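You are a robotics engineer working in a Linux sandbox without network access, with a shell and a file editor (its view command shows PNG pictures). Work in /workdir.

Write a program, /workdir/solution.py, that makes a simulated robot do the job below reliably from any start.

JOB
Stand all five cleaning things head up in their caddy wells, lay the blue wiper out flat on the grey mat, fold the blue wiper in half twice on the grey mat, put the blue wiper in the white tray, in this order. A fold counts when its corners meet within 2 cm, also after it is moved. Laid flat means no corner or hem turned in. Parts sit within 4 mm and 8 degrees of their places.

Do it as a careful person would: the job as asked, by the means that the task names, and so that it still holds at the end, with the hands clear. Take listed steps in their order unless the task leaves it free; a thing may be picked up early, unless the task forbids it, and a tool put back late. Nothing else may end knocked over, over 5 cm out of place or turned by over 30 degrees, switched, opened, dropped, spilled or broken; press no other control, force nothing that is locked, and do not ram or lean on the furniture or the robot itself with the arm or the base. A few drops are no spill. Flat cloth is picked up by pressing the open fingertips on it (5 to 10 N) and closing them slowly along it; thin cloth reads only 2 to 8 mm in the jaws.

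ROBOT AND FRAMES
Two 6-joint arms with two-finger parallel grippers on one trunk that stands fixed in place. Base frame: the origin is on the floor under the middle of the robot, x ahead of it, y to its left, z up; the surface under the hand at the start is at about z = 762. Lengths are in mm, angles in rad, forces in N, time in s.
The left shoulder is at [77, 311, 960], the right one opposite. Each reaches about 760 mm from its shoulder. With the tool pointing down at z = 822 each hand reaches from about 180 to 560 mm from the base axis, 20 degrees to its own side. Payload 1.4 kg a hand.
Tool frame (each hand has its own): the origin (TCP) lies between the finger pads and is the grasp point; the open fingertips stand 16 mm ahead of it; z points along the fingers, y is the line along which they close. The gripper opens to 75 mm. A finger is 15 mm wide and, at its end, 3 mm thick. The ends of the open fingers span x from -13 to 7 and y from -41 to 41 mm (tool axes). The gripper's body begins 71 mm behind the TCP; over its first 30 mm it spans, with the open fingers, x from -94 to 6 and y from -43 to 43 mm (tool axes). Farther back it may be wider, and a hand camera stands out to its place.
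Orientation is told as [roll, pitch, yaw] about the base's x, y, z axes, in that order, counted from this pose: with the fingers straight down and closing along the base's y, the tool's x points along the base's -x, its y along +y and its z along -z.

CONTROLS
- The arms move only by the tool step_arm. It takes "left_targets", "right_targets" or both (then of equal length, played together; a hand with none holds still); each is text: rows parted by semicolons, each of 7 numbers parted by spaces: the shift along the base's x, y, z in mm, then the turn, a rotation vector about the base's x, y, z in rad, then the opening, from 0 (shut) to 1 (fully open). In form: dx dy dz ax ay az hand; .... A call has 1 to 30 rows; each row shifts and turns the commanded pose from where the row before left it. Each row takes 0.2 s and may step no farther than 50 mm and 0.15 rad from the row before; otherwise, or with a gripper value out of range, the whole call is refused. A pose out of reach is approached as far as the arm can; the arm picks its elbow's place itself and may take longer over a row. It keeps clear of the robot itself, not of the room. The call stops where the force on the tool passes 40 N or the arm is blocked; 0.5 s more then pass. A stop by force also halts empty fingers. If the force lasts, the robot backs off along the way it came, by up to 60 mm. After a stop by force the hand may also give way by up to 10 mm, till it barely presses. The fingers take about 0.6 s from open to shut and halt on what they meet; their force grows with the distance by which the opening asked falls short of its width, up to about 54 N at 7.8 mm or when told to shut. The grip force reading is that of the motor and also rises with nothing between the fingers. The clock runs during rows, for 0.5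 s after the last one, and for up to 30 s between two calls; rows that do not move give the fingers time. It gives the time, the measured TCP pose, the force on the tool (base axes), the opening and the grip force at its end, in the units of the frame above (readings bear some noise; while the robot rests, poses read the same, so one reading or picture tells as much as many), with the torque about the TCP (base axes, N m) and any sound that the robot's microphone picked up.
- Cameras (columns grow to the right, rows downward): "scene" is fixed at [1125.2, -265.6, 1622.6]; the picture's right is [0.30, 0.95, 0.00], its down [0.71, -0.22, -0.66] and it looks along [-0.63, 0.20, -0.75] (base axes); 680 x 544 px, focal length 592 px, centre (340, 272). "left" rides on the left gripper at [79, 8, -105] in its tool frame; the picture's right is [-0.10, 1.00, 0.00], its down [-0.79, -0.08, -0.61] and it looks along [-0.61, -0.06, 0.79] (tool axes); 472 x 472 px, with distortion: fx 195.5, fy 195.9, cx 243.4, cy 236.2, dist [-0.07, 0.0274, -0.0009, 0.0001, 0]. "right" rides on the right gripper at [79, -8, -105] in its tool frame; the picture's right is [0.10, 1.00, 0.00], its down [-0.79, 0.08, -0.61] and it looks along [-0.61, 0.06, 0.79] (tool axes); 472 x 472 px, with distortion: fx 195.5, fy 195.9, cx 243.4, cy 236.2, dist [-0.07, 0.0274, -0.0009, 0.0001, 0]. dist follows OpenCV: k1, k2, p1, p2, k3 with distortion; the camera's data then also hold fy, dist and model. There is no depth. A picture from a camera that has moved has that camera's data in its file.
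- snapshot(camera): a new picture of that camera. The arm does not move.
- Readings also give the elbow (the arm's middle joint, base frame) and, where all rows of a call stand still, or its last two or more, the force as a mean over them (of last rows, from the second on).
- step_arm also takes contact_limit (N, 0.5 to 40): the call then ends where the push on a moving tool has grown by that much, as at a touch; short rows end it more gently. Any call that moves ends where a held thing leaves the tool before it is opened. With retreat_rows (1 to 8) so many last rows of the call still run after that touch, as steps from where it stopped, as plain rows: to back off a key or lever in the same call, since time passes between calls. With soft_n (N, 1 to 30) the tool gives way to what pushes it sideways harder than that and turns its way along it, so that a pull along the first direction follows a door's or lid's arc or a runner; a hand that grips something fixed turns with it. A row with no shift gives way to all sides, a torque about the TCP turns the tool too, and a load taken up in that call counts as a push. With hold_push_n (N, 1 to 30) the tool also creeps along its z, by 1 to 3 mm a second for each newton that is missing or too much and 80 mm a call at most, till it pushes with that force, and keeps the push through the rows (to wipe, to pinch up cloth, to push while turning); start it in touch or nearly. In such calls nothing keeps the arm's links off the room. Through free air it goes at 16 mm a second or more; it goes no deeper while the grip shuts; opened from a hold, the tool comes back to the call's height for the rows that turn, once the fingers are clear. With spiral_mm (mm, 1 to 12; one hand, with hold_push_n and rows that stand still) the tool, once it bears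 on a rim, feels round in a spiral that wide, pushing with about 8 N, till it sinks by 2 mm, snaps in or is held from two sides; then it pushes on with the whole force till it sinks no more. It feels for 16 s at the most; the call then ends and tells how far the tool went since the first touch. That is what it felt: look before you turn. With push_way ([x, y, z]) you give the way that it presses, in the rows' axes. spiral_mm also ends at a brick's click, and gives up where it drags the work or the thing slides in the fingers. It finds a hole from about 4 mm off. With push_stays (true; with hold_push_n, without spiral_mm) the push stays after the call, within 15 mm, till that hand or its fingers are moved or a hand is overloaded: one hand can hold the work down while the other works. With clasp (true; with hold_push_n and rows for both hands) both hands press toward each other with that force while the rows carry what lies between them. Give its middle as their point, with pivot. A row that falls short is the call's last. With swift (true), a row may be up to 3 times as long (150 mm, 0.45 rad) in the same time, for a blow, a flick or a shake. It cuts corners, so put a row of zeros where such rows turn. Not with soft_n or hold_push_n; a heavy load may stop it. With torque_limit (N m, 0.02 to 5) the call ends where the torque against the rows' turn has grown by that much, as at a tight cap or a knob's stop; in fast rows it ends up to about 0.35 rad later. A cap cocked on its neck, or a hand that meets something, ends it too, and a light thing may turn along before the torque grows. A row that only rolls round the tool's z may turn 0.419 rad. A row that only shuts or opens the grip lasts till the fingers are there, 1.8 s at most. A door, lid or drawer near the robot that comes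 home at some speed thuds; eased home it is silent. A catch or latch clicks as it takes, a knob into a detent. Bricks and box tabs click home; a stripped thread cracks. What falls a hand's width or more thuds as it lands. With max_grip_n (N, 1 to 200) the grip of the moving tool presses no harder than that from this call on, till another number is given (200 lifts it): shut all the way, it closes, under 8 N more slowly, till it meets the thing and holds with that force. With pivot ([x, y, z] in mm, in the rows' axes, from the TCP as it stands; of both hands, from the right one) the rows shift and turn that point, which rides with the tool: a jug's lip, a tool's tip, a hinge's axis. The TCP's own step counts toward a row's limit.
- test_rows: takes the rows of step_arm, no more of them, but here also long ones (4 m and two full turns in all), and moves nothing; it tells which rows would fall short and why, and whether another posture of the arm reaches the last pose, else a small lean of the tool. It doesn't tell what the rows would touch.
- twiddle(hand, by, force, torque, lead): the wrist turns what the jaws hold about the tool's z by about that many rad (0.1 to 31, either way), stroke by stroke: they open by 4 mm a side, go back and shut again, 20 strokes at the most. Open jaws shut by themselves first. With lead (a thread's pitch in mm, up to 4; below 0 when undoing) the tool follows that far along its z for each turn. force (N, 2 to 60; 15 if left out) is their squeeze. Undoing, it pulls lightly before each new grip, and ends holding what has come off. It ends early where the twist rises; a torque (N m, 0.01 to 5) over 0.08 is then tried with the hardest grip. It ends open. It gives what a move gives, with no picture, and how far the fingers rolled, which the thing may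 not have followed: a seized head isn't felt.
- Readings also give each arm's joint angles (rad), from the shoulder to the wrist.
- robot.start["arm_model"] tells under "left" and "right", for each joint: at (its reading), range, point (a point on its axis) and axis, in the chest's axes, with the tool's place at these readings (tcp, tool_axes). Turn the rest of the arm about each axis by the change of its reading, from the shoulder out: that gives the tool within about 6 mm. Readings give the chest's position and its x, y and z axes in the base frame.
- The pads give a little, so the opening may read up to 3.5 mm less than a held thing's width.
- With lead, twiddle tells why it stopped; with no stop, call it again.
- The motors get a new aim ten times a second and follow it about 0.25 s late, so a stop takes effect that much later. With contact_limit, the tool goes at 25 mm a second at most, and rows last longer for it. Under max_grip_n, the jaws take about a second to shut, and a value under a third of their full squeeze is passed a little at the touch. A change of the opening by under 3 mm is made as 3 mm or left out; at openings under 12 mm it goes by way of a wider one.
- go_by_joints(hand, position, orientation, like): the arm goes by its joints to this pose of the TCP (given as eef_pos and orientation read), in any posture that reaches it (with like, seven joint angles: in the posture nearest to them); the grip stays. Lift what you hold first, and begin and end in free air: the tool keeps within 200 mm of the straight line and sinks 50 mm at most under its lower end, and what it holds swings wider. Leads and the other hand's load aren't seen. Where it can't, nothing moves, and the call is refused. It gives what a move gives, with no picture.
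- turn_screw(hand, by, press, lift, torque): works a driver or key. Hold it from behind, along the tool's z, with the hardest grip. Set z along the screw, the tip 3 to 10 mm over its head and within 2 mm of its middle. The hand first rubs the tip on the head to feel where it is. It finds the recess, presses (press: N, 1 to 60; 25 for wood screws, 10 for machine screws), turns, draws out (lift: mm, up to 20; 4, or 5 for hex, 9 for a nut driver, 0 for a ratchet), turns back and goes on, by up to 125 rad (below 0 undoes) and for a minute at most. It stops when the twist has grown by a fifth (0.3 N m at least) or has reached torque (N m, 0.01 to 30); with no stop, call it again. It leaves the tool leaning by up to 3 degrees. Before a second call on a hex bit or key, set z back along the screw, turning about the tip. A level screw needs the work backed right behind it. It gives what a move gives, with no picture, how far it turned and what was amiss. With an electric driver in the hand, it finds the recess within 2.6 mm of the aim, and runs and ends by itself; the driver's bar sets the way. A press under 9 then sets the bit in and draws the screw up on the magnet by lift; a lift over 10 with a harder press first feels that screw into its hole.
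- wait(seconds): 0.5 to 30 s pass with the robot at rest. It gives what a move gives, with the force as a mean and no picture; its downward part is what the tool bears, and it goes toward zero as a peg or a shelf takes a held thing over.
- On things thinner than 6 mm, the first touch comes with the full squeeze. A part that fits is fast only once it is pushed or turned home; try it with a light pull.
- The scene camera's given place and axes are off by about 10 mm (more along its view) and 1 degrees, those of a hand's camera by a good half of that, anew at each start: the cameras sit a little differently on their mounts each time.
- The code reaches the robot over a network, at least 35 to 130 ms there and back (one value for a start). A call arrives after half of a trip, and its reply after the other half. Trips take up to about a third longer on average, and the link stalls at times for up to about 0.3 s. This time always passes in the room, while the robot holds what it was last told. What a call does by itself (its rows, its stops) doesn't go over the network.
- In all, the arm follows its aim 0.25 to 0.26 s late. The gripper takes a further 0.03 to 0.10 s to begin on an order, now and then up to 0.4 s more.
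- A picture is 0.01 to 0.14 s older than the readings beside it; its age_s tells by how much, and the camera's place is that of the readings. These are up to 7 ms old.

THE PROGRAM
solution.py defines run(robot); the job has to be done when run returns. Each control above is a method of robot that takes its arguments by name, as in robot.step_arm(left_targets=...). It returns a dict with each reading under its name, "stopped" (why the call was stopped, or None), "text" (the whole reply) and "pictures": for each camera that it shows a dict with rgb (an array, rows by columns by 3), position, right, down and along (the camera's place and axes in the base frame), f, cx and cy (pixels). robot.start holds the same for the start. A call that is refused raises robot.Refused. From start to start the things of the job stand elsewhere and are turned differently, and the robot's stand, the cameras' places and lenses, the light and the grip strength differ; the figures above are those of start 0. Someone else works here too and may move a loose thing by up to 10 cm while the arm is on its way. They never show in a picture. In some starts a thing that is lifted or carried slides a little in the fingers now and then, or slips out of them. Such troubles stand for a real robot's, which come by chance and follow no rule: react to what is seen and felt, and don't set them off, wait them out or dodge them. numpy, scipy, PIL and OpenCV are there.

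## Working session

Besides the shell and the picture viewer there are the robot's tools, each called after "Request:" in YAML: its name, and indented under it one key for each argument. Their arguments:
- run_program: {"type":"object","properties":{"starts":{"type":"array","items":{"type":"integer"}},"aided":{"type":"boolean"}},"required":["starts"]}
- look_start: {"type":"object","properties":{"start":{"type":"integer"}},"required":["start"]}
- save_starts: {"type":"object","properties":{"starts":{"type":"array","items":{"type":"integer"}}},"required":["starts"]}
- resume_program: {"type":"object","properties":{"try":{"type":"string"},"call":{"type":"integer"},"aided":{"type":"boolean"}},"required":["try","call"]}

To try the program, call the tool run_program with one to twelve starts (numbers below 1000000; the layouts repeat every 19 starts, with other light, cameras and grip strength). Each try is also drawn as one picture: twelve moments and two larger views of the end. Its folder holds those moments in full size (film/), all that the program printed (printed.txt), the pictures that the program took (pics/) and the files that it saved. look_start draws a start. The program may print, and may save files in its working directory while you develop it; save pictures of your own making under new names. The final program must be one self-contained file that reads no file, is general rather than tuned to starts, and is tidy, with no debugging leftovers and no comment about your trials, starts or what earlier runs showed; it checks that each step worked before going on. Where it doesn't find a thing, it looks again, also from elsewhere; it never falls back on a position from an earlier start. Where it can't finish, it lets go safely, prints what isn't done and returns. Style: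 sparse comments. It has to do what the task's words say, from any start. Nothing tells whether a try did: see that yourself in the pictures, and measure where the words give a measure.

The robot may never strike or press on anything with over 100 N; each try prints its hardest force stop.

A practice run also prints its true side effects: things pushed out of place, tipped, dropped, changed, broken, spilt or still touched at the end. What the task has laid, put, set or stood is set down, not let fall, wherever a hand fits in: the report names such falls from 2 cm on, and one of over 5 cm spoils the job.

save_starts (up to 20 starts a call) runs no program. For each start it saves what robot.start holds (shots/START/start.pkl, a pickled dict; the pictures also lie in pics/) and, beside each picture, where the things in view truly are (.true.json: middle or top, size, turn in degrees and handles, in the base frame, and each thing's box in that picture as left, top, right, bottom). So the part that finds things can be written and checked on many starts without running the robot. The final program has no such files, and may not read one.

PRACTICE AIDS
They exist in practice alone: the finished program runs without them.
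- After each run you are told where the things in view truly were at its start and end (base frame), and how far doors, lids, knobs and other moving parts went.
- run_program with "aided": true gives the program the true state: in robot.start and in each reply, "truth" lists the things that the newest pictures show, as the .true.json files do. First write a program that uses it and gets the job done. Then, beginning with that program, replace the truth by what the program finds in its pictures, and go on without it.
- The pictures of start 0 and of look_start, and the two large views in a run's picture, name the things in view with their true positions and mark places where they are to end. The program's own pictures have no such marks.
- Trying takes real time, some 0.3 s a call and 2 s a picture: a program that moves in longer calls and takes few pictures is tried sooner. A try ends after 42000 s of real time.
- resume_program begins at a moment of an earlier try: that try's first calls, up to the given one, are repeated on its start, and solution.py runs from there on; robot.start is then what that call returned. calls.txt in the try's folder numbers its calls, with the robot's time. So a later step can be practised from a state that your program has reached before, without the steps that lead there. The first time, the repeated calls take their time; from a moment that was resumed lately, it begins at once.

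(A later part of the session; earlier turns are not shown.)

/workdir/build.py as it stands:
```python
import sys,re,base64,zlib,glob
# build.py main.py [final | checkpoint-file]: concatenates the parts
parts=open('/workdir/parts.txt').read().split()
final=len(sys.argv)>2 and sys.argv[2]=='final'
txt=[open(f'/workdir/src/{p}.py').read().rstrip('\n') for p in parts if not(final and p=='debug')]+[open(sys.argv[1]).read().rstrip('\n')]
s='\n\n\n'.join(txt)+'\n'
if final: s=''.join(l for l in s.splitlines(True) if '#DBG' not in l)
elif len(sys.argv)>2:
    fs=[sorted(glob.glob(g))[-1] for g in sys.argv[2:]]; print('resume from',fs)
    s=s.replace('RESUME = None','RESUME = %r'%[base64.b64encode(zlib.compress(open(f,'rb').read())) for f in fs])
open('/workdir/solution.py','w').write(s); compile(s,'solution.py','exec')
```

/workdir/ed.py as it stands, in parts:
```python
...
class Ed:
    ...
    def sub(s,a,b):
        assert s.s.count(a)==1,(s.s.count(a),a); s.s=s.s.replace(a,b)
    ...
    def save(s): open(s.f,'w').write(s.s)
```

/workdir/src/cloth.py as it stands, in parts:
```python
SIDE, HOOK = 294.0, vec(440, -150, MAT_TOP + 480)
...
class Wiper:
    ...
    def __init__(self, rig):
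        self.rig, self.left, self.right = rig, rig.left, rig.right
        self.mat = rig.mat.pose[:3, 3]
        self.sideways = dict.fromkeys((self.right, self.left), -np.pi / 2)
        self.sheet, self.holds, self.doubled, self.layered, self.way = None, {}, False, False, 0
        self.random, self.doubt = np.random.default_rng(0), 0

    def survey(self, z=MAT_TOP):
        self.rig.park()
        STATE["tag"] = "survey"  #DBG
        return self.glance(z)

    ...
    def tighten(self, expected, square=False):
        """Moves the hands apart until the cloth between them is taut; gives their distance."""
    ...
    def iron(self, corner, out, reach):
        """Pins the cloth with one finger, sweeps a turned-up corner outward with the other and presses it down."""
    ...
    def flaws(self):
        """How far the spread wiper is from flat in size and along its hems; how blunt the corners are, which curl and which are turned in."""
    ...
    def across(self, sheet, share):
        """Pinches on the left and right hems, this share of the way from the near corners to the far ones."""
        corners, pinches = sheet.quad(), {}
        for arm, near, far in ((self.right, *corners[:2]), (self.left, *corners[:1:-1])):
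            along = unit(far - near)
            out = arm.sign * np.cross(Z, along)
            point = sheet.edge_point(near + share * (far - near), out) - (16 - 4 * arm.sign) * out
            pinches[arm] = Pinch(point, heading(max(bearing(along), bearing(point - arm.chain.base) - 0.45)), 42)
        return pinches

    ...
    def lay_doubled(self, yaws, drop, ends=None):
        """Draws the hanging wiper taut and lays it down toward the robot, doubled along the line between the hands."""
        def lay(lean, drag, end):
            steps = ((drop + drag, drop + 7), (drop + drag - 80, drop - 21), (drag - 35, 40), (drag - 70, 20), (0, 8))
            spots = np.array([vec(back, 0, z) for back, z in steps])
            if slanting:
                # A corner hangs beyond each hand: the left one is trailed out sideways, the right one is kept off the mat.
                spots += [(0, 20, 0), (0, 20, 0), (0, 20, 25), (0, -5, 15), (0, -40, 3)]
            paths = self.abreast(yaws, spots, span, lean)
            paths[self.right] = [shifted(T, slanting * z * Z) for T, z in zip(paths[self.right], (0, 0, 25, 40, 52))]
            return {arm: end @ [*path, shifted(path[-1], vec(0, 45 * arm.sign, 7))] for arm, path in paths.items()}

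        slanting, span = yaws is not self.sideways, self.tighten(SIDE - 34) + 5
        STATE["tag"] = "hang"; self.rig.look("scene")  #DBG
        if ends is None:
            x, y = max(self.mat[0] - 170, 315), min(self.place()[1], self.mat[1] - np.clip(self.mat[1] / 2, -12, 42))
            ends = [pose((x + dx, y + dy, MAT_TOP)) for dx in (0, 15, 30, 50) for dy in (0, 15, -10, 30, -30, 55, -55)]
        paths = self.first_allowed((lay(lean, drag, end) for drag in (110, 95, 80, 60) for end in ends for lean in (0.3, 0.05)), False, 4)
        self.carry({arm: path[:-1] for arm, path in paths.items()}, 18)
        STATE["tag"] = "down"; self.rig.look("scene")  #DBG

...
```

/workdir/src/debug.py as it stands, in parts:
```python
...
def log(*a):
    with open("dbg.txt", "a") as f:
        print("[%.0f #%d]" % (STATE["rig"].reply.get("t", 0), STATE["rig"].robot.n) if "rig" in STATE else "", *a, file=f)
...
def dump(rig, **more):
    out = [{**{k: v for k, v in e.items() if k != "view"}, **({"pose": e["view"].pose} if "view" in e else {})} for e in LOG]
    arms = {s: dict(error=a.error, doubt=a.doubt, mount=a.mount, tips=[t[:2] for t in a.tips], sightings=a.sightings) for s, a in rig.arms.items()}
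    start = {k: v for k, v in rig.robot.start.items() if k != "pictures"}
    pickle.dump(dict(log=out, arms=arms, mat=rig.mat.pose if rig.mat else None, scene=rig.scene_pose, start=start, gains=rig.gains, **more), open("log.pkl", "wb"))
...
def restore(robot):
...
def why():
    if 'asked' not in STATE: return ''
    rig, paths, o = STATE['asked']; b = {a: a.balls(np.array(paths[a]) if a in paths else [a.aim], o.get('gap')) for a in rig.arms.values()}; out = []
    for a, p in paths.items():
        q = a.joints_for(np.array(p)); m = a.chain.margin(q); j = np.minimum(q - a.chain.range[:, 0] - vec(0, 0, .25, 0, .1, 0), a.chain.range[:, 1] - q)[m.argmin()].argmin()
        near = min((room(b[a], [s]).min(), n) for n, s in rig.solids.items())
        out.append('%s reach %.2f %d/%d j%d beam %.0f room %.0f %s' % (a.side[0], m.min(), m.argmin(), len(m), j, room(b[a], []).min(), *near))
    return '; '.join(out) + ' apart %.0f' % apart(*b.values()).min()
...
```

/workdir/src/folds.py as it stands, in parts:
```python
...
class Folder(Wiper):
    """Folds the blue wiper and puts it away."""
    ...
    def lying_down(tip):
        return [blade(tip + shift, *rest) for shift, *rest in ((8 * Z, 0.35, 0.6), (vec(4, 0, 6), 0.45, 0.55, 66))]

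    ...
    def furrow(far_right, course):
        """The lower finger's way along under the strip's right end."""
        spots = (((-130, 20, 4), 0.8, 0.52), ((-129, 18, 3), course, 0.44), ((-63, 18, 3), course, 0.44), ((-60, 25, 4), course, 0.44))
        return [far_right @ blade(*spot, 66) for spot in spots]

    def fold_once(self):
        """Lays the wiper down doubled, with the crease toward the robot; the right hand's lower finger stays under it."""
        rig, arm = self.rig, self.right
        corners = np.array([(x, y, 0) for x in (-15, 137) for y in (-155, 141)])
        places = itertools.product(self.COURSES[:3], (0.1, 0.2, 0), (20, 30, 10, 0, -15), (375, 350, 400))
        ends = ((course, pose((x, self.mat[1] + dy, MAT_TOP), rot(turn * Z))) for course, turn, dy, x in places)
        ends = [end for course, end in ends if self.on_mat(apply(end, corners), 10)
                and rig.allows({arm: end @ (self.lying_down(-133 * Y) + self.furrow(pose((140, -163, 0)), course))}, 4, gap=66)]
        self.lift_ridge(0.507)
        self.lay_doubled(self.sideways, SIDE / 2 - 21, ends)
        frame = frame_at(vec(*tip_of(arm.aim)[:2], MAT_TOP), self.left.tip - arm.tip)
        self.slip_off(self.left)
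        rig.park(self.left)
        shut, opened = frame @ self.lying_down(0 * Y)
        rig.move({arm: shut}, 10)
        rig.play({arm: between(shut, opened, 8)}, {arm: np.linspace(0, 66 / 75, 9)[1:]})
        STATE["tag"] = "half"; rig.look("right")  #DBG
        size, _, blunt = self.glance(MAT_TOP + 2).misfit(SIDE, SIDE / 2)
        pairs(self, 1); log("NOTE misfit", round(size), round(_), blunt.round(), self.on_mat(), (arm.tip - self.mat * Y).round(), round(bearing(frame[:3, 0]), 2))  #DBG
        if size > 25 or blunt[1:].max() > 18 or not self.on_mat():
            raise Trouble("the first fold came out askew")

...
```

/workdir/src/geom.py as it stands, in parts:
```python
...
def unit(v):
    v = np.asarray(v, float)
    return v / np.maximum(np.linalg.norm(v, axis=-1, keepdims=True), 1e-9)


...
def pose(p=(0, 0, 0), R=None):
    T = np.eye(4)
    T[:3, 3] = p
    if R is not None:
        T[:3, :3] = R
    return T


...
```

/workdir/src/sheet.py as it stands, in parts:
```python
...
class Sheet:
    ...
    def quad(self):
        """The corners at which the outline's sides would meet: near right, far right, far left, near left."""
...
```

```bash
cd /workdir && sed -n 264,343p src/cloth.py
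```

```text
            runs = (points[np.abs(points[:, 2] - point[2]) < 4] - point) @ across
            if not len(runs):
                raise Trouble("the hanging wiper isn't in sight")
            axes.append(across[:2])
            ends.append((runs.min(), runs.max()))
        middle = np.linalg.lstsq(np.r_[axes, 0.2 * np.eye(2)], np.r_[np.mean(ends, 1), 0, 0], rcond=None)[0]
        widths = np.ptp(ends, axis=1)
        chords = [(length, way) for length in range(50, 101, 10) for way in np.arange(-2.7, 0.35, 0.1)]
        length, way = min(chords, key=lambda chord: norm(np.hypot(chord[0] * (axes @ heading(chord[1])[:2]), 22) - widths) + abs(chord[0] - 75) / 5)
        log("NOTE section", widths.round(), middle.round(), length, round(way, 1))  #DBG
        return point + vec(*middle, 0), length, way

    def catch(self):
        """Takes the hanging wiper in the left hand, by its edge just above the lowest corner."""
        rig, arm, views, tip = self.rig, self.left, [], HOOK - 300 * Z
        facing = lambda point, way, back: at_tip(point - back * heading(way), tool_pose((0, 0, 0), way, 1.4, way)[:3, :3])
        STATE["tag"] = "air"  #DBG
        for way in (-1.7, -0.5, -1.1):
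            rig.travel(arm, facing(tip + 60 * Z, way, 125), 1.0)
            rig.wait(0.5)
            views.append(rig.look(arm.side))
            tip = self.lowest(views, tip)
            self.layered = HOOK[2] - tip[2] < 185
            if self.layered:
                raise Trouble("the blue wiper hangs folded")
        rig.look("scene"); log("NOTE tip", (tip - HOOK).round(), arm.side, (own_corners(rig) - tip).round().astype(int).tolist())  #DBG
        middle, length, way = self.section(views, tip + 48 * Z)
        edge = middle - (length / 2 - 20) * heading(way)
        way = np.clip(way, -1.7, -0.6)
        rig.travel(arm, facing(edge, way, 70))
        rig.settle({arm: facing(edge, way, 70)}, 3, 1)
        rig.move({arm: shifted(arm.aim, 70 * heading(way))}, 14)
        rig.look(arm.side)  #DBG
        rig.grip({arm: 0.0}, 6)
        rig.look("scene"); log("NOTE caught", arm.gap, (own_corners(rig) - arm.tip).round().astype(int).tolist())  #DBG
        if arm.gap > 0.5:
            self.holds[arm] = None
        return arm in self.holds

    def offer(self):
        """Turns the hanging wiper until the left hand catches it."""
        for spin in (-0.5, 0.5, -1.3, 1.3):
            self.carry({self.right: at_tip(HOOK, upright(spin))}, 30)
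            if self.catch():
                return
            self.rig.play(self.route({self.left: shifted(self.left.aim, -110 * self.left.aim[:3, 2])}))
        raise Trouble("the left hand doesn't catch the blue wiper")

    def lay(self, way, yaws):
        """Hangs the wiper taut between the hands and draws it down on the mat, going ahead (1) or back (-1)."""
        def poses(spots, span):
            splays = [np.interp(spot[2] - MAT_TOP, (40, 250), (0, 0.25)) for spot in spots]
            return {arm: [at_tip(spot + arm.sign * span / 2 * Y, rot(-arm.sign * splay * X) @ upright(yaws[arm])[:3, :3])
                          for spot, splay in zip(spots, splays)] for arm in yaws}

        span, middle = norm(self.left.tip - self.right.tip), vec(400, self.mat[1] - 15, MAT_TOP)
        rises = (poses([middle + vec(dx, 0, z), middle + 320 * Z], span) for z in (200, 120) for dx in (0, 50, -50))
        rise = self.first_allowed(({arm: [arm.aim, shifted(arm.aim, 50 * Z), *path] for arm, path in rise.items()} for rise in rises), True, 0)
        self.carry(rise, 25, square=True)
        span = self.tighten(SIDE - 82, square=True)
        STATE["tag"] = "hang"; self.rig.look("scene")  #DBG
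        shifts = ((0, 0), (15, 0), (-15, 0), (0, -15), (30, 0), (-30, 0), (-15, -25), (15, -25), (0, -50))
        steps = lambda drag: ((SIDE + drag, SIDE + 2), (SIDE + drag - 70, SIDE - 26), (drag - 10, 45), (drag - 45, 20), (0, 6))
        lays = self.first_allowed((poses([self.place(dx, dy) + vec(way * (SIDE / 2 - 10 - back), 0, z) for back, z in steps(drag)], span)
                                   for drag in (100, 80, 60) for dx, dy in shifts), True, 5)
        self.carry(lays, square=True)
        STATE["tag"] = "down"; self.rig.look("scene")  #DBG

    def place(self, dx=0, dy=0):
        """Where on the mat the wiper is to lie: within easy reach, and away from the caddy."""
        caddy = self.rig.solids["caddy"]
        crowded = caddy.gap(self.mat + np.outer(np.linspace(-150, 150, 7), X) + vec(0, SIDE / 2, 10)).min() < 110
        return self.mat + vec(np.clip(430 - self.mat[0], -15, 15) + dx, (-28 if crowded else np.clip(-self.mat[1], -12, 12)) + dy, 0)

    def pair(self, first, second):
        """Pinches at two points that close along the line between them."""
        right, left = sorted((first, second), key=lambda point: point[1])
        share = np.clip((norm(left - right) - 165) / 45, 0, 1)
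        return {self.right: Pinch(right, unit(right - left), 45, share), self.left: Pinch(left, unit(left - right), 45, share)}
```

```bash
cd /workdir && cat fl.sh cv.py zv.py ed.py; ls runs/127_start151 runs/127_start138 | grep cp_; df -h . | tail -1
```

```text
#!/bin/bash
# fl.sh NNN starts... : spreading history by flaw checks
r=$1; shift
for s in "$@"; do echo -n "== $s"; grep 'NOTE flaws\|ironed\|NOTE smooth\|CHOICE\|NOTE turned\|PAIRS 1\|NOTE hems\|NOTE tip\|TROUBLE' runs/${r}_start$s/dbg.txt | sed 's/ xy .*//; s/NOTE //; s/ironed.*/iron/; s/\(smooth . . [0-9]*\).*/\1/; s/\. \+/ /g; s/\.\]/]/g; s/\[ */[/g; s/^\[[0-9]* #\([0-9]*\)\]/\1/; s/CHOICE //; s/^\([0-9]*\) drag.*/\1 HANG#\1/; s/flaws //; s/tip \[[-0-9]* [-0-9]* -\([0-9]*\).*/L\1/; s/ [lr] reach.*//; s/TROUBLE /!/' | awk '{ if ($2 ~ /^[0-9]/) printf "\n%s", $0; else {$1=""; printf " |%s", $0} }'; echo; done
# cv.py ncols size run_start:lo-hi[/tag,tag] ... : upright crops of hand views / scene crops round the cloth, with true corners
exec(open('dev.py').read())
nc,S=int(sys.argv[1]),int(sys.argv[2]); ims=[]
for a in sys.argv[3:]:
    a,_,tags=a.partition('/'); r,rg=a.split(':'); r=r.replace('_','_start'); D=load_run('runs/'+r)
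    rgs=[list(map(int,x.split('-'))) for x in rg.split(',')]
    for e in D['log']:
        if not any(x[0]<=e['n']<=x[-1] for x in rgs) or tags and e['tag'] not in tags.split(','): continue
        v=view_of(e); t=tdict(e['truth'] or []).get('blue wiper'); im=np.clip(v.raw*v.image.mean((0,1))/v.raw.mean((0,1))*1.15,0,255).astype(np.uint8)
        c=fixed_of(D,np.array(t['own_corners'])) if t else np.zeros((0,3)); px=v.project(c)
        if e['cam']=='scene':
            m=ndimage.label(v.map('wiper')>.6)[0]; m=m==1+np.bincount(m.ravel())[1:].argmax(); ys,xs=np.nonzero(m)
            h=max(np.ptp(xs),np.ptp(ys))//2+14; o=vec((xs.min()+xs.max())//2-h,(ys.min()+ys.max())//2-h); w=2*h
        else:
            w=int(os.environ.get('W',260)); o=vec(243-w//2,215-w*.6)
        s=S/w; A=np.array([[s,0,-o[0]*s],[0,s,-o[1]*s]])
        if e['cam']!='scene': A=np.array([[-1,0,S],[0,-1,S]])@np.r_[A,[[0,0,1]]]
        im=cv2.warpAffine(im,A,(S,S),flags=cv2.INTER_CUBIC)
        for k,p in enumerate(px): dots(im,A@np.r_[p,1],[(255,0,0),(0,255,0),(255,255,0),(255,0,255)][k],r=2)
        text(im,f"{r[9:]} #{e['n']} {e['tag']}"); ims.append(im)
save('a',grid(ims,nc))
# zv.py ncols size half side run_start:n,n ... : scene crops round one hand's fingertips
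exec(open('dev.py').read())
nc,S,h=map(int,sys.argv[1:4]); side=sys.argv[4]; ims=[]
for a in sys.argv[5:]:
    r,ns=a.split(':'); D=load_run('runs/'+r.replace('_','_start'))
    for e in D['log']:
        if str(e['n']) not in ns.split(','): continue
        v=view_of(e); im=np.clip((v.raw*v.image.mean((0,1))/v.raw.mean((0,1))-20)*1.5,0,255).astype(np.uint8)
        o=v.project(tip_of(e['tools'][side])-(30*Z if e['tag']=='hang' else -30*X))-h; s=S/2/h
        im=cv2.warpAffine(im,np.array([[s,0,-o[0]*s],[0,s,-o[1]*s]]),(S,S),flags=cv2.INTER_CUBIC); text(im,f"{r} #{e['n']} {e['tag']} {e['gaps'][side]}"); ims.append(im)
save('a',grid(ims,nc))
import re
class Ed:
    def __init__(s,f): s.f='/workdir/src/'+f; s.s=open(s.f).read()
    def sub(s,a,b):
        assert s.s.count(a)==1,(s.s.count(a),a); s.s=s.s.replace(a,b)
    def method(s,name,new):
        m=re.search(r'(    @staticmethod\n)?    def %s\(.*?(?=\n    def |\n    @|\n\n\n|\Z)'%name,s.s,re.S); assert m,name
        rest=s.s[m.end():]; s.s=s.s[:m.start()]+(new.rstrip('\n')+('' if rest.startswith('\n\n') else '\n') if new else '')+(rest if new else rest[1:])
    def save(s): open(s.f,'w').write(s.s)
cp_0054_cal.pkl
cp_0063_found.pkl
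cp_0086_stowed.pkl
cp_0109_stowed.pkl
cp_0132_stowed.pkl
cp_0155_stowed.pkl
cp_0178_stowed.pkl
cp_0187_found.pkl
cp_0187_stage0.pkl
cp_0189_spread.pkl
cp_0210_spread.pkl
cp_0253_spread.pkl
cp_0299_spread.pkl
cp_0343_spread.pkl
cp_0373_spread.pkl
cp_0508_spread.pkl
cp_0633_spread.pkl
cp_0798_spread.pkl
cp_0051_cal.pkl
cp_0060_found.pkl
cp_0084_stowed.pkl
cp_0107_stowed.pkl
cp_0116_found.pkl
cp_0147_stowed.pkl
cp_0170_stowed.pkl
cp_0179_found.pkl
cp_0218_found.pkl
cp_0241_stowed.pkl
cp_0287_stowed.pkl
cp_0310_stowed.pkl
cp_0319_found.pkl
cp_0319_stage0.pkl
cp_0321_spread.pkl
cp_0365_spread.pkl
cp_0407_spread.pkl
cp_0437_spread.pkl
cp_0464_spread.pkl
cp_0518_spread.pkl
cp_0573_spread.pkl
cp_0643_spread.pkl
cp_0672_spread.pkl
cp_0741_stage1.pkl
cp_0767_stage2.pkl
cp_0798_stage3.pkl
cp_0828_stage0.pkl
cp_0830_spread.pkl
cp_0872_spread.pkl
/dev/vda        252G  5.7G   76G   7% /
```

```bash
cd /workdir && ./fl.sh 127 138 141 151 133 | cut -c1-230; grep -h '#373\]\|#741\]' runs/127_start138/dbg.txt runs/127_start151/dbg.txt | cut -c1-60 | head -4
```

```text
== 138 | HANG#189 | !there is no room for the left arm | HANG#210 | L227 | !there is no room to lay the blue wiper down | HANG#253 | L264 | hems [4.0, 5.0, 6.4] | HANG#299 | L313 | hems [1.4, 5.4, 7.4] | hem [3 0] [1 5]
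381 20 7 [6 1 6 13] [5 3 3 20] [3.7 3.5 3.8 4.8] true [10 4 6 36] | smooth 3 2 20
401 14 4 [2 1 7 14] [3 1 7 21] [3.6 3.5 3.7 4.9] true [9 4 4 36] | smooth 1 3 16
421 6 4 [3 3 7 15] [1 2 5 23] [3.6 3.6 3.7 4.7] true [9 4 6 38] | iron
440 5 5 [3 3 7 1] [2 3 5 13] [3.6 3.6 3.7 3.7] true [9 4 6 22] | turned 1 5 | turned 2 11 | iron | hems [1.2, 10.2] | hem [2 1] [3 5]
516 21 24 [6 5 42 8] [3 8 32 11] [3.5 3.6 3.9 3.9] true [4 6 54 10] | smooth 0 2 28
536 17 26 [2 1 48 4] [3 3 38 6] [3.6 3.7 4.6 3.9] true [6 2 56 5] | smooth 1 3 22
557 16 25 [2 2 40 6] [2 3 28 9] [3.6 3.5 4.6 3.7] true [7 2 49 9] | smooth 1 2 16
577 15 27 [2 4 38 6] [1 5 27 9] [3.5 3.7 4.6 3.8] true [6 5 46 9] | iron | iron
605 22 26 [1 4 44 7] [0 5 31 10] [3.4 3.7 4.3 3.6] true [6 5 49 9] | hems [0.5, 4.6] | hem [0 3] [2 2]
641 31 22 [4 14 34 8] [2 15 30 11] [3.2 3.6 4.9 3.8] true [29 14 43 25] | smooth 0 2 36
662 41 15 [6 8 29 1] [6 10 29 2] [3.2 3.7 4.7 3.6] true [31 8 43 10] | smooth 0 3 41
683 32 9 [8 10 27 1] [7 12 25 2] [3.2 3.7 4.4 3.6] true [29 11 40 11] | smooth 1 3 24
704 23 14 [15 9 27 2] [13 10 25 3] [3.2 3.6 4.4 3.5] true [34 9 39 8] | iron | iron | iron
739 20 11 [2 11 29 2] [2 11 24 5] [3.5 3.5 4.5 3.6] true [12 11 38 12] | turned 1 3 | turned 2 2 | hems [1.2, 8.9] | hem [3 0] [4 3]
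806 21 10 [5 7 2 17] [4 7 4 25] [3.6 3.8 3.4 4.5] true [5 8 17 43] | smooth 0 2 18
827 11 9 [5 4 2 16] [3 4 1 24] [3.6 3.8 3.4 4.6] true [2 6 9 42] | iron
845 9 7 [4 4 3 1] [3 4 2 12] [3.7 3.8 3.4 3.6] true [2 6 9 22] | turned 1 5 | turned 2 21 | iron | hems [3.6, 9.8] | hem [2 1] [0 30] | !LATE
== 141 | HANG#237 | L293 | hems [0.3, 4.2, 14.6] | hem [2 1] [1 3]
313 12 6 [6 4 4 3] [6 4 3 2] [3.7 3.4 3.4 3.4] true [6 3 6 6] | PAIRS 1 [37 12] | !SETBACK the first fold came out askew | hems [1.0, 5.4, 8.0] | hem [3 0] [5 3] | HANG#379 | L313 | L319 | hems [3.0, 4.9, 8.7] | HANG#438 | L295 | 
561 20 25 [7 34 1 0] [3 34 1 12] [3.7 4.6 2.8 3.6] true [2 57 8 26] | smooth 1 3 24
582 2 22 [6 32 2 1] [4 31 1 15] [3.7 4.7 3.2 3.6] true [5 60 5 28] | iron | iron
608 9 25 [7 31 3 1] [3 34 0 7] [3.6 4.6 3.2 3.1] true [5 62 6 16] | hems [1.1, 3.8, 5.4] | hem [1 2] [1 2]
643 8 23 [3 31 4 3] [2 33 0 0] [3.6 4.9 3.3 3.2] true [2 61 5 6] | iron
662 9 24 [4 30 6 2] [3 33 2 1] [3.6 4.7 3.3 3.3] true [2 61 4 6] | turned 1 3 | turned 2 1 | hems [0.8, 8.8] | hem [2 1] [1 3]
729 13 4 [5 2 1 6] [22 5 0 3] [3.3 3.3 3.5 3.2] true [34 2 6 6] | iron
748 12 5 [3 2 1 6] [15 4 0 4] [3.9 3.4 3.4 3.3] true [28 2 5 6] | turned 1 14 | iron | turned 2 1 | hems [2.0, 8.5] | hem [3 0] [15 3]
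823 10 5 [3 12 2 3] [2 14 1 2] [3.3 4.4 3.3 3.4] true [2 20 5 4] | iron
842 9 5 [3 13 2 3] [2 15 1 1] [3.3 4.5 3.4 3.3] true [2 21 5 4] | turned 1 4 | turned 2 3 | hems [0.6, 8.6] | hem [2 1] [1 1]
909 8 5 [5 2 6 6] [13 1 4 4] [4.3 3.2 3.4 3.5] true [23 4 9 4] | iron
927 8 4 [0 3 6 5] [6 1 5 4] [3.5 3.2 3.5 3.5] true [15 4 9 4] | PAIRS 1 [7 25] | !SETBACK the second fold came out askew | !LATE
== 151 | !the flux pen doesn't sit in the hand as it should | HANG#321 | L278 | hems [3.1, 7.3, 11.0] | HANG#365 | L315 | hems [1.4, 1.5, 5.4] | hem [2 3] [2 17] | hems [1.4, 2.0, 5.1] | hem [0 1] [5 3]
472 8 5 [5 4 17 4] [3 2 16 4] [3.6 3.4 4.3 3.5] true [5 3 29 4] | iron
490 8 4 [5 5 15 4] [3 2 16 4] [3.6 3.4 4.3 3.6] true [5 4 30 4] | hems [1.2, 2.3, 4.8] | hem [0 1] [1 2]
526 6 4 [2 5 14 4] [0 2 17 3] [3.6 3.4 4.3 3.6] true [3 2 31 2] | iron
545 7 4 [1 5 15 5] [1 2 17 4] [3.5 3.4 4.4 3.7] true [3 3 31 2] | hems [1.0, 2.3] | hem [0 1] [2 1]
581 8 5 [2 4 16 2] [1 2 16 2] [3.5 3.3 4.3 3.6] true [4 3 32 4] | iron
600 7 4 [2 5 13 4] [1 1 14 2] [3.5 3.4 4.2 3.6] true [4 2 29 3] | HANG#600 | L333 | hems [0.3, 2.2, 3.7] | hem [2 1] [1 1]
680 22 11 [1 4 1 1] [15 3 1 1] [3.8 3.4 3.5 3.2] true [26 2 6 2] | smooth 3 2 22
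701 7 4 [1 2 1 4] [11 2 4 2] [3.8 3.4 3.6 3.3] true [23 2 2 2] | iron
720 6 7 [4 2 1 5] [5 2 2 2] [3.3 3.4 3.6 3.4] true [15 2 3 2] | smooth 0 2 17
741 5 4 [4 2 2 2] [7 1 2 0] [3.3 3.3 3.5 3.3] true [16 3 5 3] | PAIRS 1 [6 27] | !SETBACK the blue wiper doesn't lie folded in the tray | HANG#830 | L308 | hems [0.4, 2.2, 3.3] | hem [0 1] [1 4] | !LATE
== 133 | HANG#221 | L285 | hems [3.1, 3.2, 4.3] | HANG#263 | L259 | L268 | hems [3.3, 7.0, 9.1] | HANG#323 | L219 | !there is no room to lay the blue wiper down | HANG#370 | L261 | hems [4.8, 9.1, 12.6] | HANG#414 | L300 | hems [1
492 12 7 [9 2 0 1] [6 3 3 1] [3.6 3.4 3.5 3.4] true [6 4 3 7] | smooth 1 3 15
512 7 6 [7 3 1 3] [3 3 1 1] [3.8 3.5 3.5 3.3] true [2 4 2 3] | PAIRS 1 [9 5] | !SETBACK the second fold came out askew | HANG#569 | L291 | hems [0.8, 3.0, 5.5] | hem [1 2] [1 7]
651 33 28 [20 2 1 9] [11 2 2 1] [3.7 3.2 3.6 3.6] true [10 3 29 18] | smooth 1 3 45
671 21 18 [11 3 1 10] [4 2 2 4] [3.6 3.3 3.7 3.8] true [3 2 20 13] | smooth 0 2 23
692 31 19 [9 1 1 6] [2 2 1 1] [3.7 3.4 3.7 3.8] true [4 5 23 15] | smooth 0 3 31
713 35 22 [9 1 1 5] [2 2 1 1] [3.8 3.3 3.6 3.7] true [2 4 26 15] | hems [0.8, 2.4] | hem [3 0] [1 0]
749 26 20 [6 4 0 2] [2 1 1 1] [3.6 3.4 3.5 3.7] true [2 6 24 15] | smooth 1 2 26
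770 23 20 [6 6 0 2] [2 3 1 1] [3.7 3.4 3.4 3.7] true [3 7 23 16] | smooth 1 3 20
791 22 19 [5 6 1 5] [1 4 1 2] [3.6 3.3 3.5 3.7] true [2 7 25 15] | smooth 0 2 25
812 28 17 [8 3 1 2] [1 2 2 1] [3.8 3.5 3.5 3.8] true [2 8 21 19] | hems [1.4, 1.5] | hem [3 0] [1 2] | !LATE
[671 #373] SURVEY open 0.93 area 0.94 misfit [19.  8.  6.  1
[1250 #741] register right found 126 share 0.90 [ 0.  -0.4 -
[1250 #741] NOTE flaws 5 4 [4. 2. 2. 2.] [7. 1. 2. 0.] [3.3 
```

```bash
cd /workdir && cat src/cam.py && cat dev.py | head -60
```

```text
# Ranges of log(red / green), log(blue / green) and brightness, where the mat reads (140, 140, 140).
COLOURS = {
    "mat": ((-0.08, 0.10), (-0.07, 0.07), (80, 215)),
    "table": ((-1.6, -0.13), (-0.25, 0.03), (12, 170)),
    "wiper": ((-0.85, -0.15), (0.14, 0.50), (28, 255)),
    "slate": ((-0.22, 0.00), (0.10, 0.32), (50, 215)),
    "white": ((-0.13, 0.12), (-0.10, 0.08), (70, 260)),
    "tray": ((-0.06, 0.12), (-0.09, 0.06), (95, 260)),
    "frosted": ((-0.15, 0.15), (-0.10, 0.08), (45, 220)),
    "black": ((-0.10, 0.25), (-0.08, 0.22), (5, 95)),
    "green": ((-1.8, -0.35), (-0.9, -0.33), (25, 170)),
    "orange": ((0.25, 1.3), (-1.9, -0.35), (55, 260)),
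    "yellow": ((-0.03, 0.20), (-2.2, -0.50), (70, 260)),
    "blue": ((-2.6, -0.45), (0.28, 1.0), (35, 260)),
    "bristle": ((0.08, 0.28), (-0.50, -0.16), (50, 235)),
}


def likeness(rgb, colour):
    red, green, blue = (rgb[..., k] + 6.0 for k in range(3))
    value = np.maximum(np.maximum(red, green), blue) - 6.0
    soft = 0.035 + 1.2 / green
    (r0, r1), (b0, b1), (v0, v1) = COLOURS[colour]
    r, b = np.log(red / green), np.log(blue / green)
    out = (np.maximum(np.maximum(r0 - r, r - r1), 0) ** 2 + np.maximum(np.maximum(b0 - b, b - b1), 0) ** 2) / soft ** 2
    out += (np.maximum(v0 - value, 0) / (0.15 * v0)) ** 2 + (np.maximum(value - v1, 0) / (0.1 * v1)) ** 2
    return np.exp(-0.5 * out)


class View:
    """A colour-balanced picture with its lens and the camera's pose."""

    def __init__(self, picture, gain=(1.06, 1.0, 1.0)):
        self.raw = np.asarray(picture["rgb"])
        self.height, self.width = self.raw.shape[:2]
        axes = np.array([picture[k] for k in ("right", "down", "along")], float).T
        self.told = pose(picture["position"], Rotation.from_matrix(axes).as_matrix())
        self.pose, self.spread = self.told, None
        self.focal = vec(picture["f"], picture.get("fy", picture["f"]))
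        self.centre = vec(picture["cx"], picture["cy"]) - 0.5
        self.dist = np.array(picture.get("dist", [0] * 5), float)
        self.image = cv2.GaussianBlur(self.raw.astype(np.float32), (0, 0), 0.6) * np.float32(gain)
        self.covered = np.zeros((self.height, self.width), np.float32)
        self.maps = {}

    @property
    def eye(self):
        return self.pose[:3, 3]

    def distort(self, x, y):
        k1, k2, p1, p2, k3 = self.dist
        r2 = np.minimum(x * x + y * y, 5.0)
        gain = 1 + r2 * (k1 + r2 * (k2 + r2 * k3))
        return (x * gain + 2 * p1 * x * y + p2 * (r2 + 2 * x * x),
                y * gain + p1 * (r2 + 2 * y * y) + 2 * p2 * x * y)

    def pixels(self, local):
        depth = np.maximum(local[..., 2], 0.01)
        bent = self.distort(local[..., 0] / depth, local[..., 1] / depth)
        return np.stack(bent, -1) * self.focal + self.centre

    def project(self, points):
        return self.pixels(apply(inv(self.pose), points))

    def rays(self, pixels):
        seen = (np.asarray(pixels, float) - self.centre) / self.focal
        flat = seen.copy()
        for _ in range(12):
            flat += 0.8 * (seen - np.stack(self.distort(flat[..., 0], flat[..., 1]), -1))
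        return unit(np.concatenate([flat, np.ones_like(flat[..., :1])], -1)) @ self.pose[:3, :3].T

    def sample(self, pixels, image=None):
        image = self.image if image is None else image
        shape = np.shape(pixels)[:-1]
        flat = np.clip(np.reshape(pixels, (-1, 2)), -10, 2000)
        padded = np.zeros(((len(flat) // 512 + 1) * 512, 2), np.float32)
        padded[:len(flat)] = flat
        got = cv2.remap(image, padded.reshape(-1, 512, 2), None, cv2.INTER_LINEAR, borderMode=cv2.BORDER_REPLICATE)
        return got.reshape(len(padded), -1)[:len(flat)].reshape(shape + image.shape[2:])

    def shows(self, pixels):
        inside = ((pixels > 3) & (pixels < (self.width - 4, self.height - 4))).all(-1)
        return inside & (self.sample(pixels, self.covered) < 0.5)

    def map(self, colour):
        if colour not in self.maps:
            self.maps[colour] = likeness(self.image, colour).astype(np.float32)
        return self.maps[colour]

    def evidence(self, points, colour):
        """How much the picture shows this colour at these places, and which of them it shows at all."""
        pixels = self.project(points)
        shown = self.shows(pixels)
        return self.sample(pixels, self.map(colour)) * shown, shown

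    def cover(self, corners):
        """Marks what a convex solid with these corners hides."""
        local = apply(inv(self.pose), corners)
        pairs = np.triu_indices(len(local), 1)
        local = np.concatenate([local[pairs[0]] * f + local[pairs[1]] * (1 - f) for f in np.linspace(0, 1, 5)])
        local = local[local[:, 2] > 0.3 * np.linalg.norm(local, axis=1)]
        if len(local) > 2:
            hull = cv2.convexHull(np.round(self.pixels(local)).astype(np.int32))
            cv2.fillConvexPoly(self.covered, hull, 1.0)

    def cover_balls(self, centres, radii):
        for local, radius in zip(apply(inv(self.pose), centres), radii):
            if local[2] > 0.3 * norm(local):
                size = self.focal[0] * (radius + 6) * norm(local) / local[2] ** 2
                cv2.circle(self.covered, tuple(int(round(v)) for v in self.pixels(local)), int(size) + 1, 1.0, -1)
import pickle,sys,glob,os,json
for f in open('/workdir/parts.txt').read().split(): exec(open(f'/workdir/src/{f}.py').read())
np.set_printoptions(precision=2,suppress=True,linewidth=170)
def save(name,im): cv2.imwrite('/workdir/v/'+name+'.png',np.ascontiguousarray(im[...,::-1]) if im.ndim==3 else im)
def grid(ims,nc):
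    H=max(i.shape[0] for i in ims);W=max(i.shape[1] for i in ims); nr=(len(ims)+nc-1)//nc
    M=np.zeros((nr*H,nc*W,3),np.uint8)
    for k,im in enumerate(ims):
        if im.ndim==2: im=np.dstack([im]*3)
        M[k//nc*H:k//nc*H+im.shape[0],k%nc*W:k%nc*W+im.shape[1]]=im
    return M
def dots(im,px,col,s=1,r=1):
    for p in np.asarray(px).reshape(-1,2):
        if np.abs(p).max()<5000: cv2.circle(im,(int(round((p[0]+.5)*s-.5)),int(round((p[1]+.5)*s-.5))),r,col,-1)
def up(im,s): return cv2.resize(im,None,fx=s,fy=s,interpolation=cv2.INTER_CUBIC)
def truth_pose(t):
    n=t['name']; c=np.array(t['centre']); L=t['size'][2]; yaw=np.radians(t['yaw'])
    R=rot(yaw*Z)
    if t['tilt']>45: R=R@rot(np.pi/2*X)
    return pose(c-R[:,2]*L/2,R)
def tdict(tr): return {t['name'].replace('cleaning gel','gel'):t for t in tr}
def outline_im(v,bodies,s=3,reach=2,box=None,others=()):
    im=up(np.clip(v.image,0,255).astype(np.uint8),s); allp=[]
    for b in bodies:
        p=b.shape.outline(apply(inv(b.pose),v.eye))[0]; w=apply(b.pose,p); w=w[~hidden(w,v.eye,[x for x in (*bodies,*others) if x.shape.length>3])]
        px=v.project(w); px=px[v.shows(px)]; allp.append(px); dots(im,px,(255,0,0),s)
        m=match_outline(v,b,reach,[x for x in (*bodies,*others) if x.shape.length>3])
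        if m is not None: dots(im,m[1],(0,255,0),s)
    if box=='auto':
        a=np.concatenate(allp)
        if len(a): lo=np.maximum(a.min(0)-12,0).astype(int); hi=(a.max(0)+12).astype(int); im=im[lo[1]*s:hi[1]*s,lo[0]*s:hi[0]*s]
    return im
def load_run(d):
    D=pickle.load(open(d+'/log.pkl','rb'))
    files={}
    for f in sorted(glob.glob(d+'/pics/*.png'),key=lambda f:int(os.path.basename(f).split('_')[0])):
        b=os.path.basename(f)
        if not b.startswith('000'): files.setdefault(b.split('_')[1][:-4],[]).append(f)
    cnt={}
    for e in D['log']:
        cnt[e['cam']]=cnt.get(e['cam'],0)+1
    if not files: return D
    idx={c:len(files[c])-cnt[c] for c in cnt}
    for e in D['log']:
        e['file']=files[e['cam']][idx[e['cam']]]; idx[e['cam']]+=1
    return D
def view_of(e):
    v=View({**e['lens'],'rgb':cv2.imread(e['file'])[...,::-1]},e['gain']); v.pose=e['pose']; v.name=e['cam']; return v
def lines(im,px,col,s=1,closed=False,w=1):
    cv2.polylines(im,[np.round(((np.asarray(px)+.5)*s-.5)*16).astype(np.int32)],closed,col,w,cv2.LINE_AA,4)
def text(im,t,p=(3,14),col=(255,255,0),sc=0.45):
    cv2.putText(im,str(t),(int(p[0]),int(p[1])),cv2.FONT_HERSHEY_SIMPLEX,sc,col,1,cv2.LINE_AA)
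def fixed_of(D,p):
    c=np.array(next(t for t in D['start']['truth'] if t['name']=='grey mat')['top']); c[2]=MAT_TOP
    return apply(D['mat']@inv(pose(c)),p)
def top_view(v,centre,half=240,cell=1.0,z=763):
    a=np.arange(half,-half,-cell); P=np.zeros((len(a),len(a),3)); P[...,0]=centre[0]+a[:,None]; P[...,1]=centre[1]+a[None,:]; P[...,2]=z
    return np.clip(v.sample(v.project(P)),0,255).astype(np.uint8), (lambda p:(np.array(centre[:2])+half-np.asarray(p)[...,:2])[...,::-1]/cell)
def cloth_sheet(d,tags=None,top=True,cell=1.3,cams=('scene',)):
    D=load_run(d); ims=[]
```

```bash
cd /workdir
cat > /tmp/e.py <<'EOF'
from ed import Ed
e=Ed('cloth.py')
e.sub("- (16 - 4 * arm.sign) * out","- 20 * out")
e.sub("self.tighten(SIDE - 34)","self.tighten(SIDE - 42)")
e.sub("""(0, -5, 15), (0, -40, 3)]
""","""(0, -5, 15), (0, -40, 3)]
            else:
                spots[0, 1] += 80 * self.curl
""")
e.sub("self.random, self.doubt = np.random.default_rng(0), 0","self.random, self.doubt, self.curl = np.random.default_rng(0), 0, 0")
e.save()
e=Ed('folds.py')
e.sub("for y in (-155, 141)","for y in (-149, 149)")
e.sub("(20, 30, 10, 0, -15)","(15, 25, 5, -5, -20)")
e.sub("self.lying_down(-133 * Y) + self.furrow(pose((140, -163, 0)), course)","self.lying_down(-128 * Y) + self.furrow(pose((140, -158, 0)), course)")
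e.save()
EOF
PYTHONPATH=. python3 /tmp/e.py; cat src/exp_v.py; cat > src/exp_b.py <<'EOF'
def run(robot):
    rig, more = restore(robot); w = Folder(rig); w.__dict__.update(more)
    try:
        w.survey()
        size, stray, blunt, curled, turned = w.flaws()
        k = 0 if blunt[0] > blunt[3] else 3
        corner = w.sheet.quad()[k]
        w.iron(corner, unit(corner - w.sheet.middle), np.clip(2 * blunt[k] + 15, 52, 81))
        w.survey(); w.flaws(); w.survey()
        w.curl = (1 if k else -1) * BRUSH
        w.fold_once()
    except Trouble as t: log("TROUBLE", t, why())
    dump(rig)
BRUSH = 1
EOF
for r in 121 122; do ./fl.sh $r $(ls -d runs/${r}_start* | sed 's/.*start//') | grep -v '^$' | awk '/^==/{s=$2} /iron/ && $1<420 {print "'$r'", s, $0}' | cut -c1-130; done; python3 build.py src/exp_b.py runs/127_start138/cp_0373_spread.pkl
```

```text
def run(robot):
    rig, more = restore(robot); w = Folder(rig); arm = rig.right
    try:
        w.folded(); w.put_away()
    except Exception: import traceback; log(traceback.format_exc()[-700:])
    dump(rig)
121 100 407 14 7 [5 5 2 9] [2 6 2 10] [3.6 3.6 3.4 4.5] true [2 6 9 18] | iron
121 103 336 7 5 [11 2 3 1] [9 3 2 2] [4.3 3.4 3.6 3.3] true [9 5 3 6] | iron
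121 107 343 20 23 [28 1 5 2] [32 2 6 4] [4.6 3.3 3.5 3.2] true [58 7 8 6] | iron
121 99 338 13 14 [11 8 4 2] [22 6 6 1] [3.2 3.4 3.6 3.5] true [35 6 3 2] | iron
122 100 395 6 4 [3 4 1 15] [3 4 1 21] [3.7 3.5 3.4 4.8] true [3 4 7 37] | iron
resume from ['runs/127_start138/cp_0373_spread.pkl']
```

Request:
resume_program:
  try: "127_start138"
  call: 373
  aided: true

```text
start 138: the program ran to its end; ended at 764 s after 56 calls; force stops 0; side effects: esd wiper is still touched; picture: runs/128_start138/film.png
truly, at the start (base frame, mm): cleaning caddy middle [617.0, 362.0, 778.0], turned 118.0 degrees; alcohol dispenser middle [532.0, 199.0, 808.0], turned 84.0 degrees; swab tube middle [348.0, 454.0, 803.0], turned -98.0 degrees; flux pen middle [434.0, 408.0, 767.0], turned 12.0 degrees; board brush middle [386.0, 325.0, 776.0], turned 0.0 degrees; cleaning gel bottle middle [488.0, 324.0, 804.0], turned 19.0 degrees; blue wiper middle [406.0, -305.0, 781.0], its own corners [[349.0, -243.0, 763.0], [373.0, -376.0, 776.0], [420.0, -378.0, 782.0], [451.0, -212.0, 761.0]], 26% lying open; grey mat top [505.0, 0.0, 762.0], turned -90.0 degrees; wiper tray top [650.0, -325.0, 764.0], turned -90.0 degrees
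truly, at the end (base frame, mm): cleaning caddy middle [614.0, 362.0, 778.0], turned 118.0 degrees; alcohol dispenser middle [648.0, 295.0, 812.0], turned 142.0 degrees; swab tube middle [624.0, 341.0, 809.0], turned -86.0 degrees; flux pen middle [607.0, 375.0, 826.0], turned -35.0 degrees; board brush middle [592.0, 405.0, 830.0], turned 118.0 degrees; cleaning gel bottle middle [573.0, 438.0, 810.0], turned 91.0 degrees; blue wiper middle [420.0, 11.0, 765.0], its own corners [[480.0, 159.0, 773.0], [482.0, 153.0, 763.0], [495.0, -135.0, 763.0], [498.0, -121.0, 769.0]], 50% lying open; grey mat top [505.0, 0.0, 762.0], turned -90.0 degrees; wiper tray top [650.0, -325.0, 764.0], turned -90.0 degrees; white tray middle [650.0, -325.0, 772.0], turned -90.0 degrees
```

```bash
cd /workdir; grep 'NOTE\|PAIRS\|TROUBLE\|span' runs/128_start138/dbg.txt | cut -c1-170; sed -i 's/^BRUSH = 1/BRUSH = 0/' src/exp_b.py; python3 build.py src/exp_b.py runs/127_start138/cp_0373_spread.pkl
```

```text
[684 #382] NOTE flaws 21 7 [ 6.  0.  5. 13.] [ 6.  3.  2. 20.] [3.6 3.4 3.8 4.9] true [10.  4.  6. 36.]
[712 #400] NOTE flaws 21 6 [6. 1. 6. 2.] [6. 3. 4. 9.] [3.7 3.5 3.8 3.7] true [10.  4.  6. 20.]
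[742 #418] span 263 [ 2.4 -3.4  0. ] [1.2 2.9 0.5]
[764 #429] PAIRS 1 [12. 16.] xy [ 6. 14.] rel [[0, 0, 12], [2, -6, 2], [16, -294, 2], [19, -280, 8]]
[764 #429] NOTE misfit 6 29 [33.  6.  6.  5.] True [ 380. -112.  792.] 0.06
resume from ['runs/127_start138/cp_0373_spread.pkl']
```

Request:
resume_program:
  try: "127_start138"
  call: 373
  aided: true

```text
start 138: the program ran to its end; ended at 762 s after 55 calls; force stops 0; side effects: esd wiper is still touched; picture: runs/129_start138/film.png
truly, at the start (base frame, mm): cleaning caddy middle [617.0, 362.0, 778.0], turned 118.0 degrees; alcohol dispenser middle [532.0, 199.0, 808.0], turned 84.0 degrees; swab tube middle [348.0, 454.0, 803.0], turned -98.0 degrees; flux pen middle [434.0, 408.0, 767.0], turned 12.0 degrees; board brush middle [386.0, 325.0, 776.0], turned 0.0 degrees; cleaning gel bottle middle [488.0, 324.0, 804.0], turned 19.0 degrees; blue wiper middle [406.0, -305.0, 781.0], its own corners [[349.0, -243.0, 763.0], [373.0, -376.0, 776.0], [420.0, -378.0, 782.0], [451.0, -212.0, 761.0]], 26% lying open; grey mat top [505.0, 0.0, 762.0], turned -90.0 degrees; wiper tray top [650.0, -325.0, 764.0], turned -90.0 degrees
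truly, at the end (base frame, mm): cleaning caddy middle [614.0, 362.0, 778.0], turned 118.0 degrees; alcohol dispenser middle [648.0, 295.0, 812.0], turned 142.0 degrees; swab tube middle [624.0, 341.0, 809.0], turned -86.0 degrees; flux pen middle [607.0, 375.0, 826.0], turned -35.0 degrees; board brush middle [592.0, 405.0, 830.0], turned 118.0 degrees; cleaning gel bottle middle [573.0, 438.0, 810.0], turned 91.0 degrees; blue wiper middle [418.0, 11.0, 765.0], its own corners [[478.0, 161.0, 766.0], [453.0, 126.0, 763.0], [493.0, -134.0, 763.0], [497.0, -122.0, 769.0]], 50% lying open; grey mat top [505.0, 0.0, 762.0], turned -90.0 degrees; wiper tray top [650.0, -325.0, 764.0], turned -90.0 degrees; white tray middle [650.0, -325.0, 772.0], turned -90.0 degrees
```

```bash
cd /workdir
cat src/space.py; grep 'NOTE misfit' runs/129_start138/dbg.txt | cut -c1-170; sed -i 's/^BRUSH = 0/BRUSH = 1/' src/exp_b.py; sed -i 's/spots\[0, 1\] += 80 \* self.curl/spots[:3, 1] += vec(30, -50, -10) * self.curl/' src/cloth.py; python3 build.py src/exp_b.py runs/127_start138/cp_0373_spread.pkl
```

```text
def apart(first, second):
    """Least distance between two arms' balls, for each of their poses."""
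    (a, ra), (b, rb) = ((centres[..., radii > 3.5, :], radii[radii > 3.5]) for centres, radii in (first, second))
    squares = (a ** 2).sum(-1)[..., None] + (b ** 2).sum(-1)[..., None, :] - 2 * a @ np.swapaxes(b, -1, -2)
    return (np.sqrt(np.maximum(squares, 0)) - ra[:, None] - rb).min((-1, -2))


def nearness(balls, solid):
    centres, radii = balls
    near = np.linalg.norm(centres - solid.pose[:3, 3], axis=-1) < radii + solid.shape.length + solid.shape.radius + 40
    gap = np.full(near.shape, 200.0)
    gap[near] = solid.gap(centres[near])
    return (gap - radii).min(-1)


def room(balls, solids):
    """Least distance of the balls from the robot's trunk and these bodies, for each pose."""
    centres, radii = balls
    gaps = [(BEAM.gap(centres[..., :-12, :]) - radii[:-12]).min(-1) - 8, BEAM.gap(centres[..., -13, :]) - 48]
    return np.min(gaps + [nearness(balls, solid) for solid in solids], 0)


def level(v):
    return np.asarray(v) * vec(1, 1, 0)


def tip_of(T):
    return T[..., :3, :3] @ TIP + T[..., :3, 3]


def at_tip(tip, R):
    """Tool poses of orientation R that have the fingertips at this point."""
    place = tip - R[..., :3, :3] @ TIP
    T = np.zeros(place.shape[:-1] + (4, 4))
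    T[..., :3, :3], T[..., :3, 3], T[..., 3, 3] = R[..., :3, :3], place, 1
    return T


def leaned(arm, path, square=False, margin=0.1):
    """The poses, leaned outward no more than the arm's reach asks; if square, only about the line of the fingertips."""
    path = np.reshape(path, (-1, 4, 4))
    tips = tip_of(path)
    axes = -path[:, :3, 1] if square else np.cross(unit(level(tips - arm.chain.base)), Z)

    def by(leans):
        turned = Rotation.from_rotvec((axes * leans[..., None]).reshape(-1, 3)).as_matrix()
        return at_tip(tips, turned.reshape(leans.shape + (3, 3)) @ path[:, :3, :3])

    leans = np.arange(0, 1.5, 0.05)
    margins = arm.chain.margin(arm.joints_for(by(np.tile(leans[:, None], len(path)))))
    least = leans[(np.minimum(margins, margin) - leans[:, None] * 1e-3).argmax(0)]
    if len(path) > 2:
        least[:-1] = ndimage.uniform_filter1d(ndimage.maximum_filter1d(least, 3), 3)[:-1]
    return by(least)
[762 #428] NOTE misfit 7 28 [32.  6.  6.  4.] True [ 379. -111.  791.] 0.06
resume from ['runs/127_start138/cp_0373_spread.pkl']
```

Request:
resume_program:
  try: "127_start138"
  call: 373
  aided: true

```text
start 138: the program ran to its end; ended at 769 s after 56 calls; force stops 0; side effects: esd wiper is still touched; picture: runs/130_start138/film.png
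truly, at the start (base frame, mm): cleaning caddy middle [617.0, 362.0, 778.0], turned 118.0 degrees; alcohol dispenser middle [532.0, 199.0, 808.0], turned 84.0 degrees; swab tube middle [348.0, 454.0, 803.0], turned -98.0 degrees; flux pen middle [434.0, 408.0, 767.0], turned 12.0 degrees; board brush middle [386.0, 325.0, 776.0], turned 0.0 degrees; cleaning gel bottle middle [488.0, 324.0, 804.0], turned 19.0 degrees; blue wiper middle [406.0, -305.0, 781.0], its own corners [[349.0, -243.0, 763.0], [373.0, -376.0, 776.0], [420.0, -378.0, 782.0], [451.0, -212.0, 761.0]], 26% lying open; grey mat top [505.0, 0.0, 762.0], turned -90.0 degrees; wiper tray top [650.0, -325.0, 764.0], turned -90.0 degrees
truly, at the end (base frame, mm): cleaning caddy middle [614.0, 362.0, 778.0], turned 118.0 degrees; alcohol dispenser middle [648.0, 295.0, 812.0], turned 142.0 degrees; swab tube middle [624.0, 341.0, 809.0], turned -86.0 degrees; flux pen middle [607.0, 375.0, 826.0], turned -35.0 degrees; board brush middle [592.0, 405.0, 830.0], turned 118.0 degrees; cleaning gel bottle middle [573.0, 438.0, 810.0], turned 91.0 degrees; blue wiper middle [419.0, 12.0, 766.0], its own corners [[478.0, 161.0, 767.0], [455.0, 124.0, 763.0], [497.0, -123.0, 763.0], [498.0, -119.0, 768.0]], 49% lying open; grey mat top [505.0, 0.0, 762.0], turned -90.0 degrees; wiper tray top [650.0, -325.0, 764.0], turned -90.0 degrees; white tray middle [650.0, -325.0, 772.0], turned -90.0 degrees
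```

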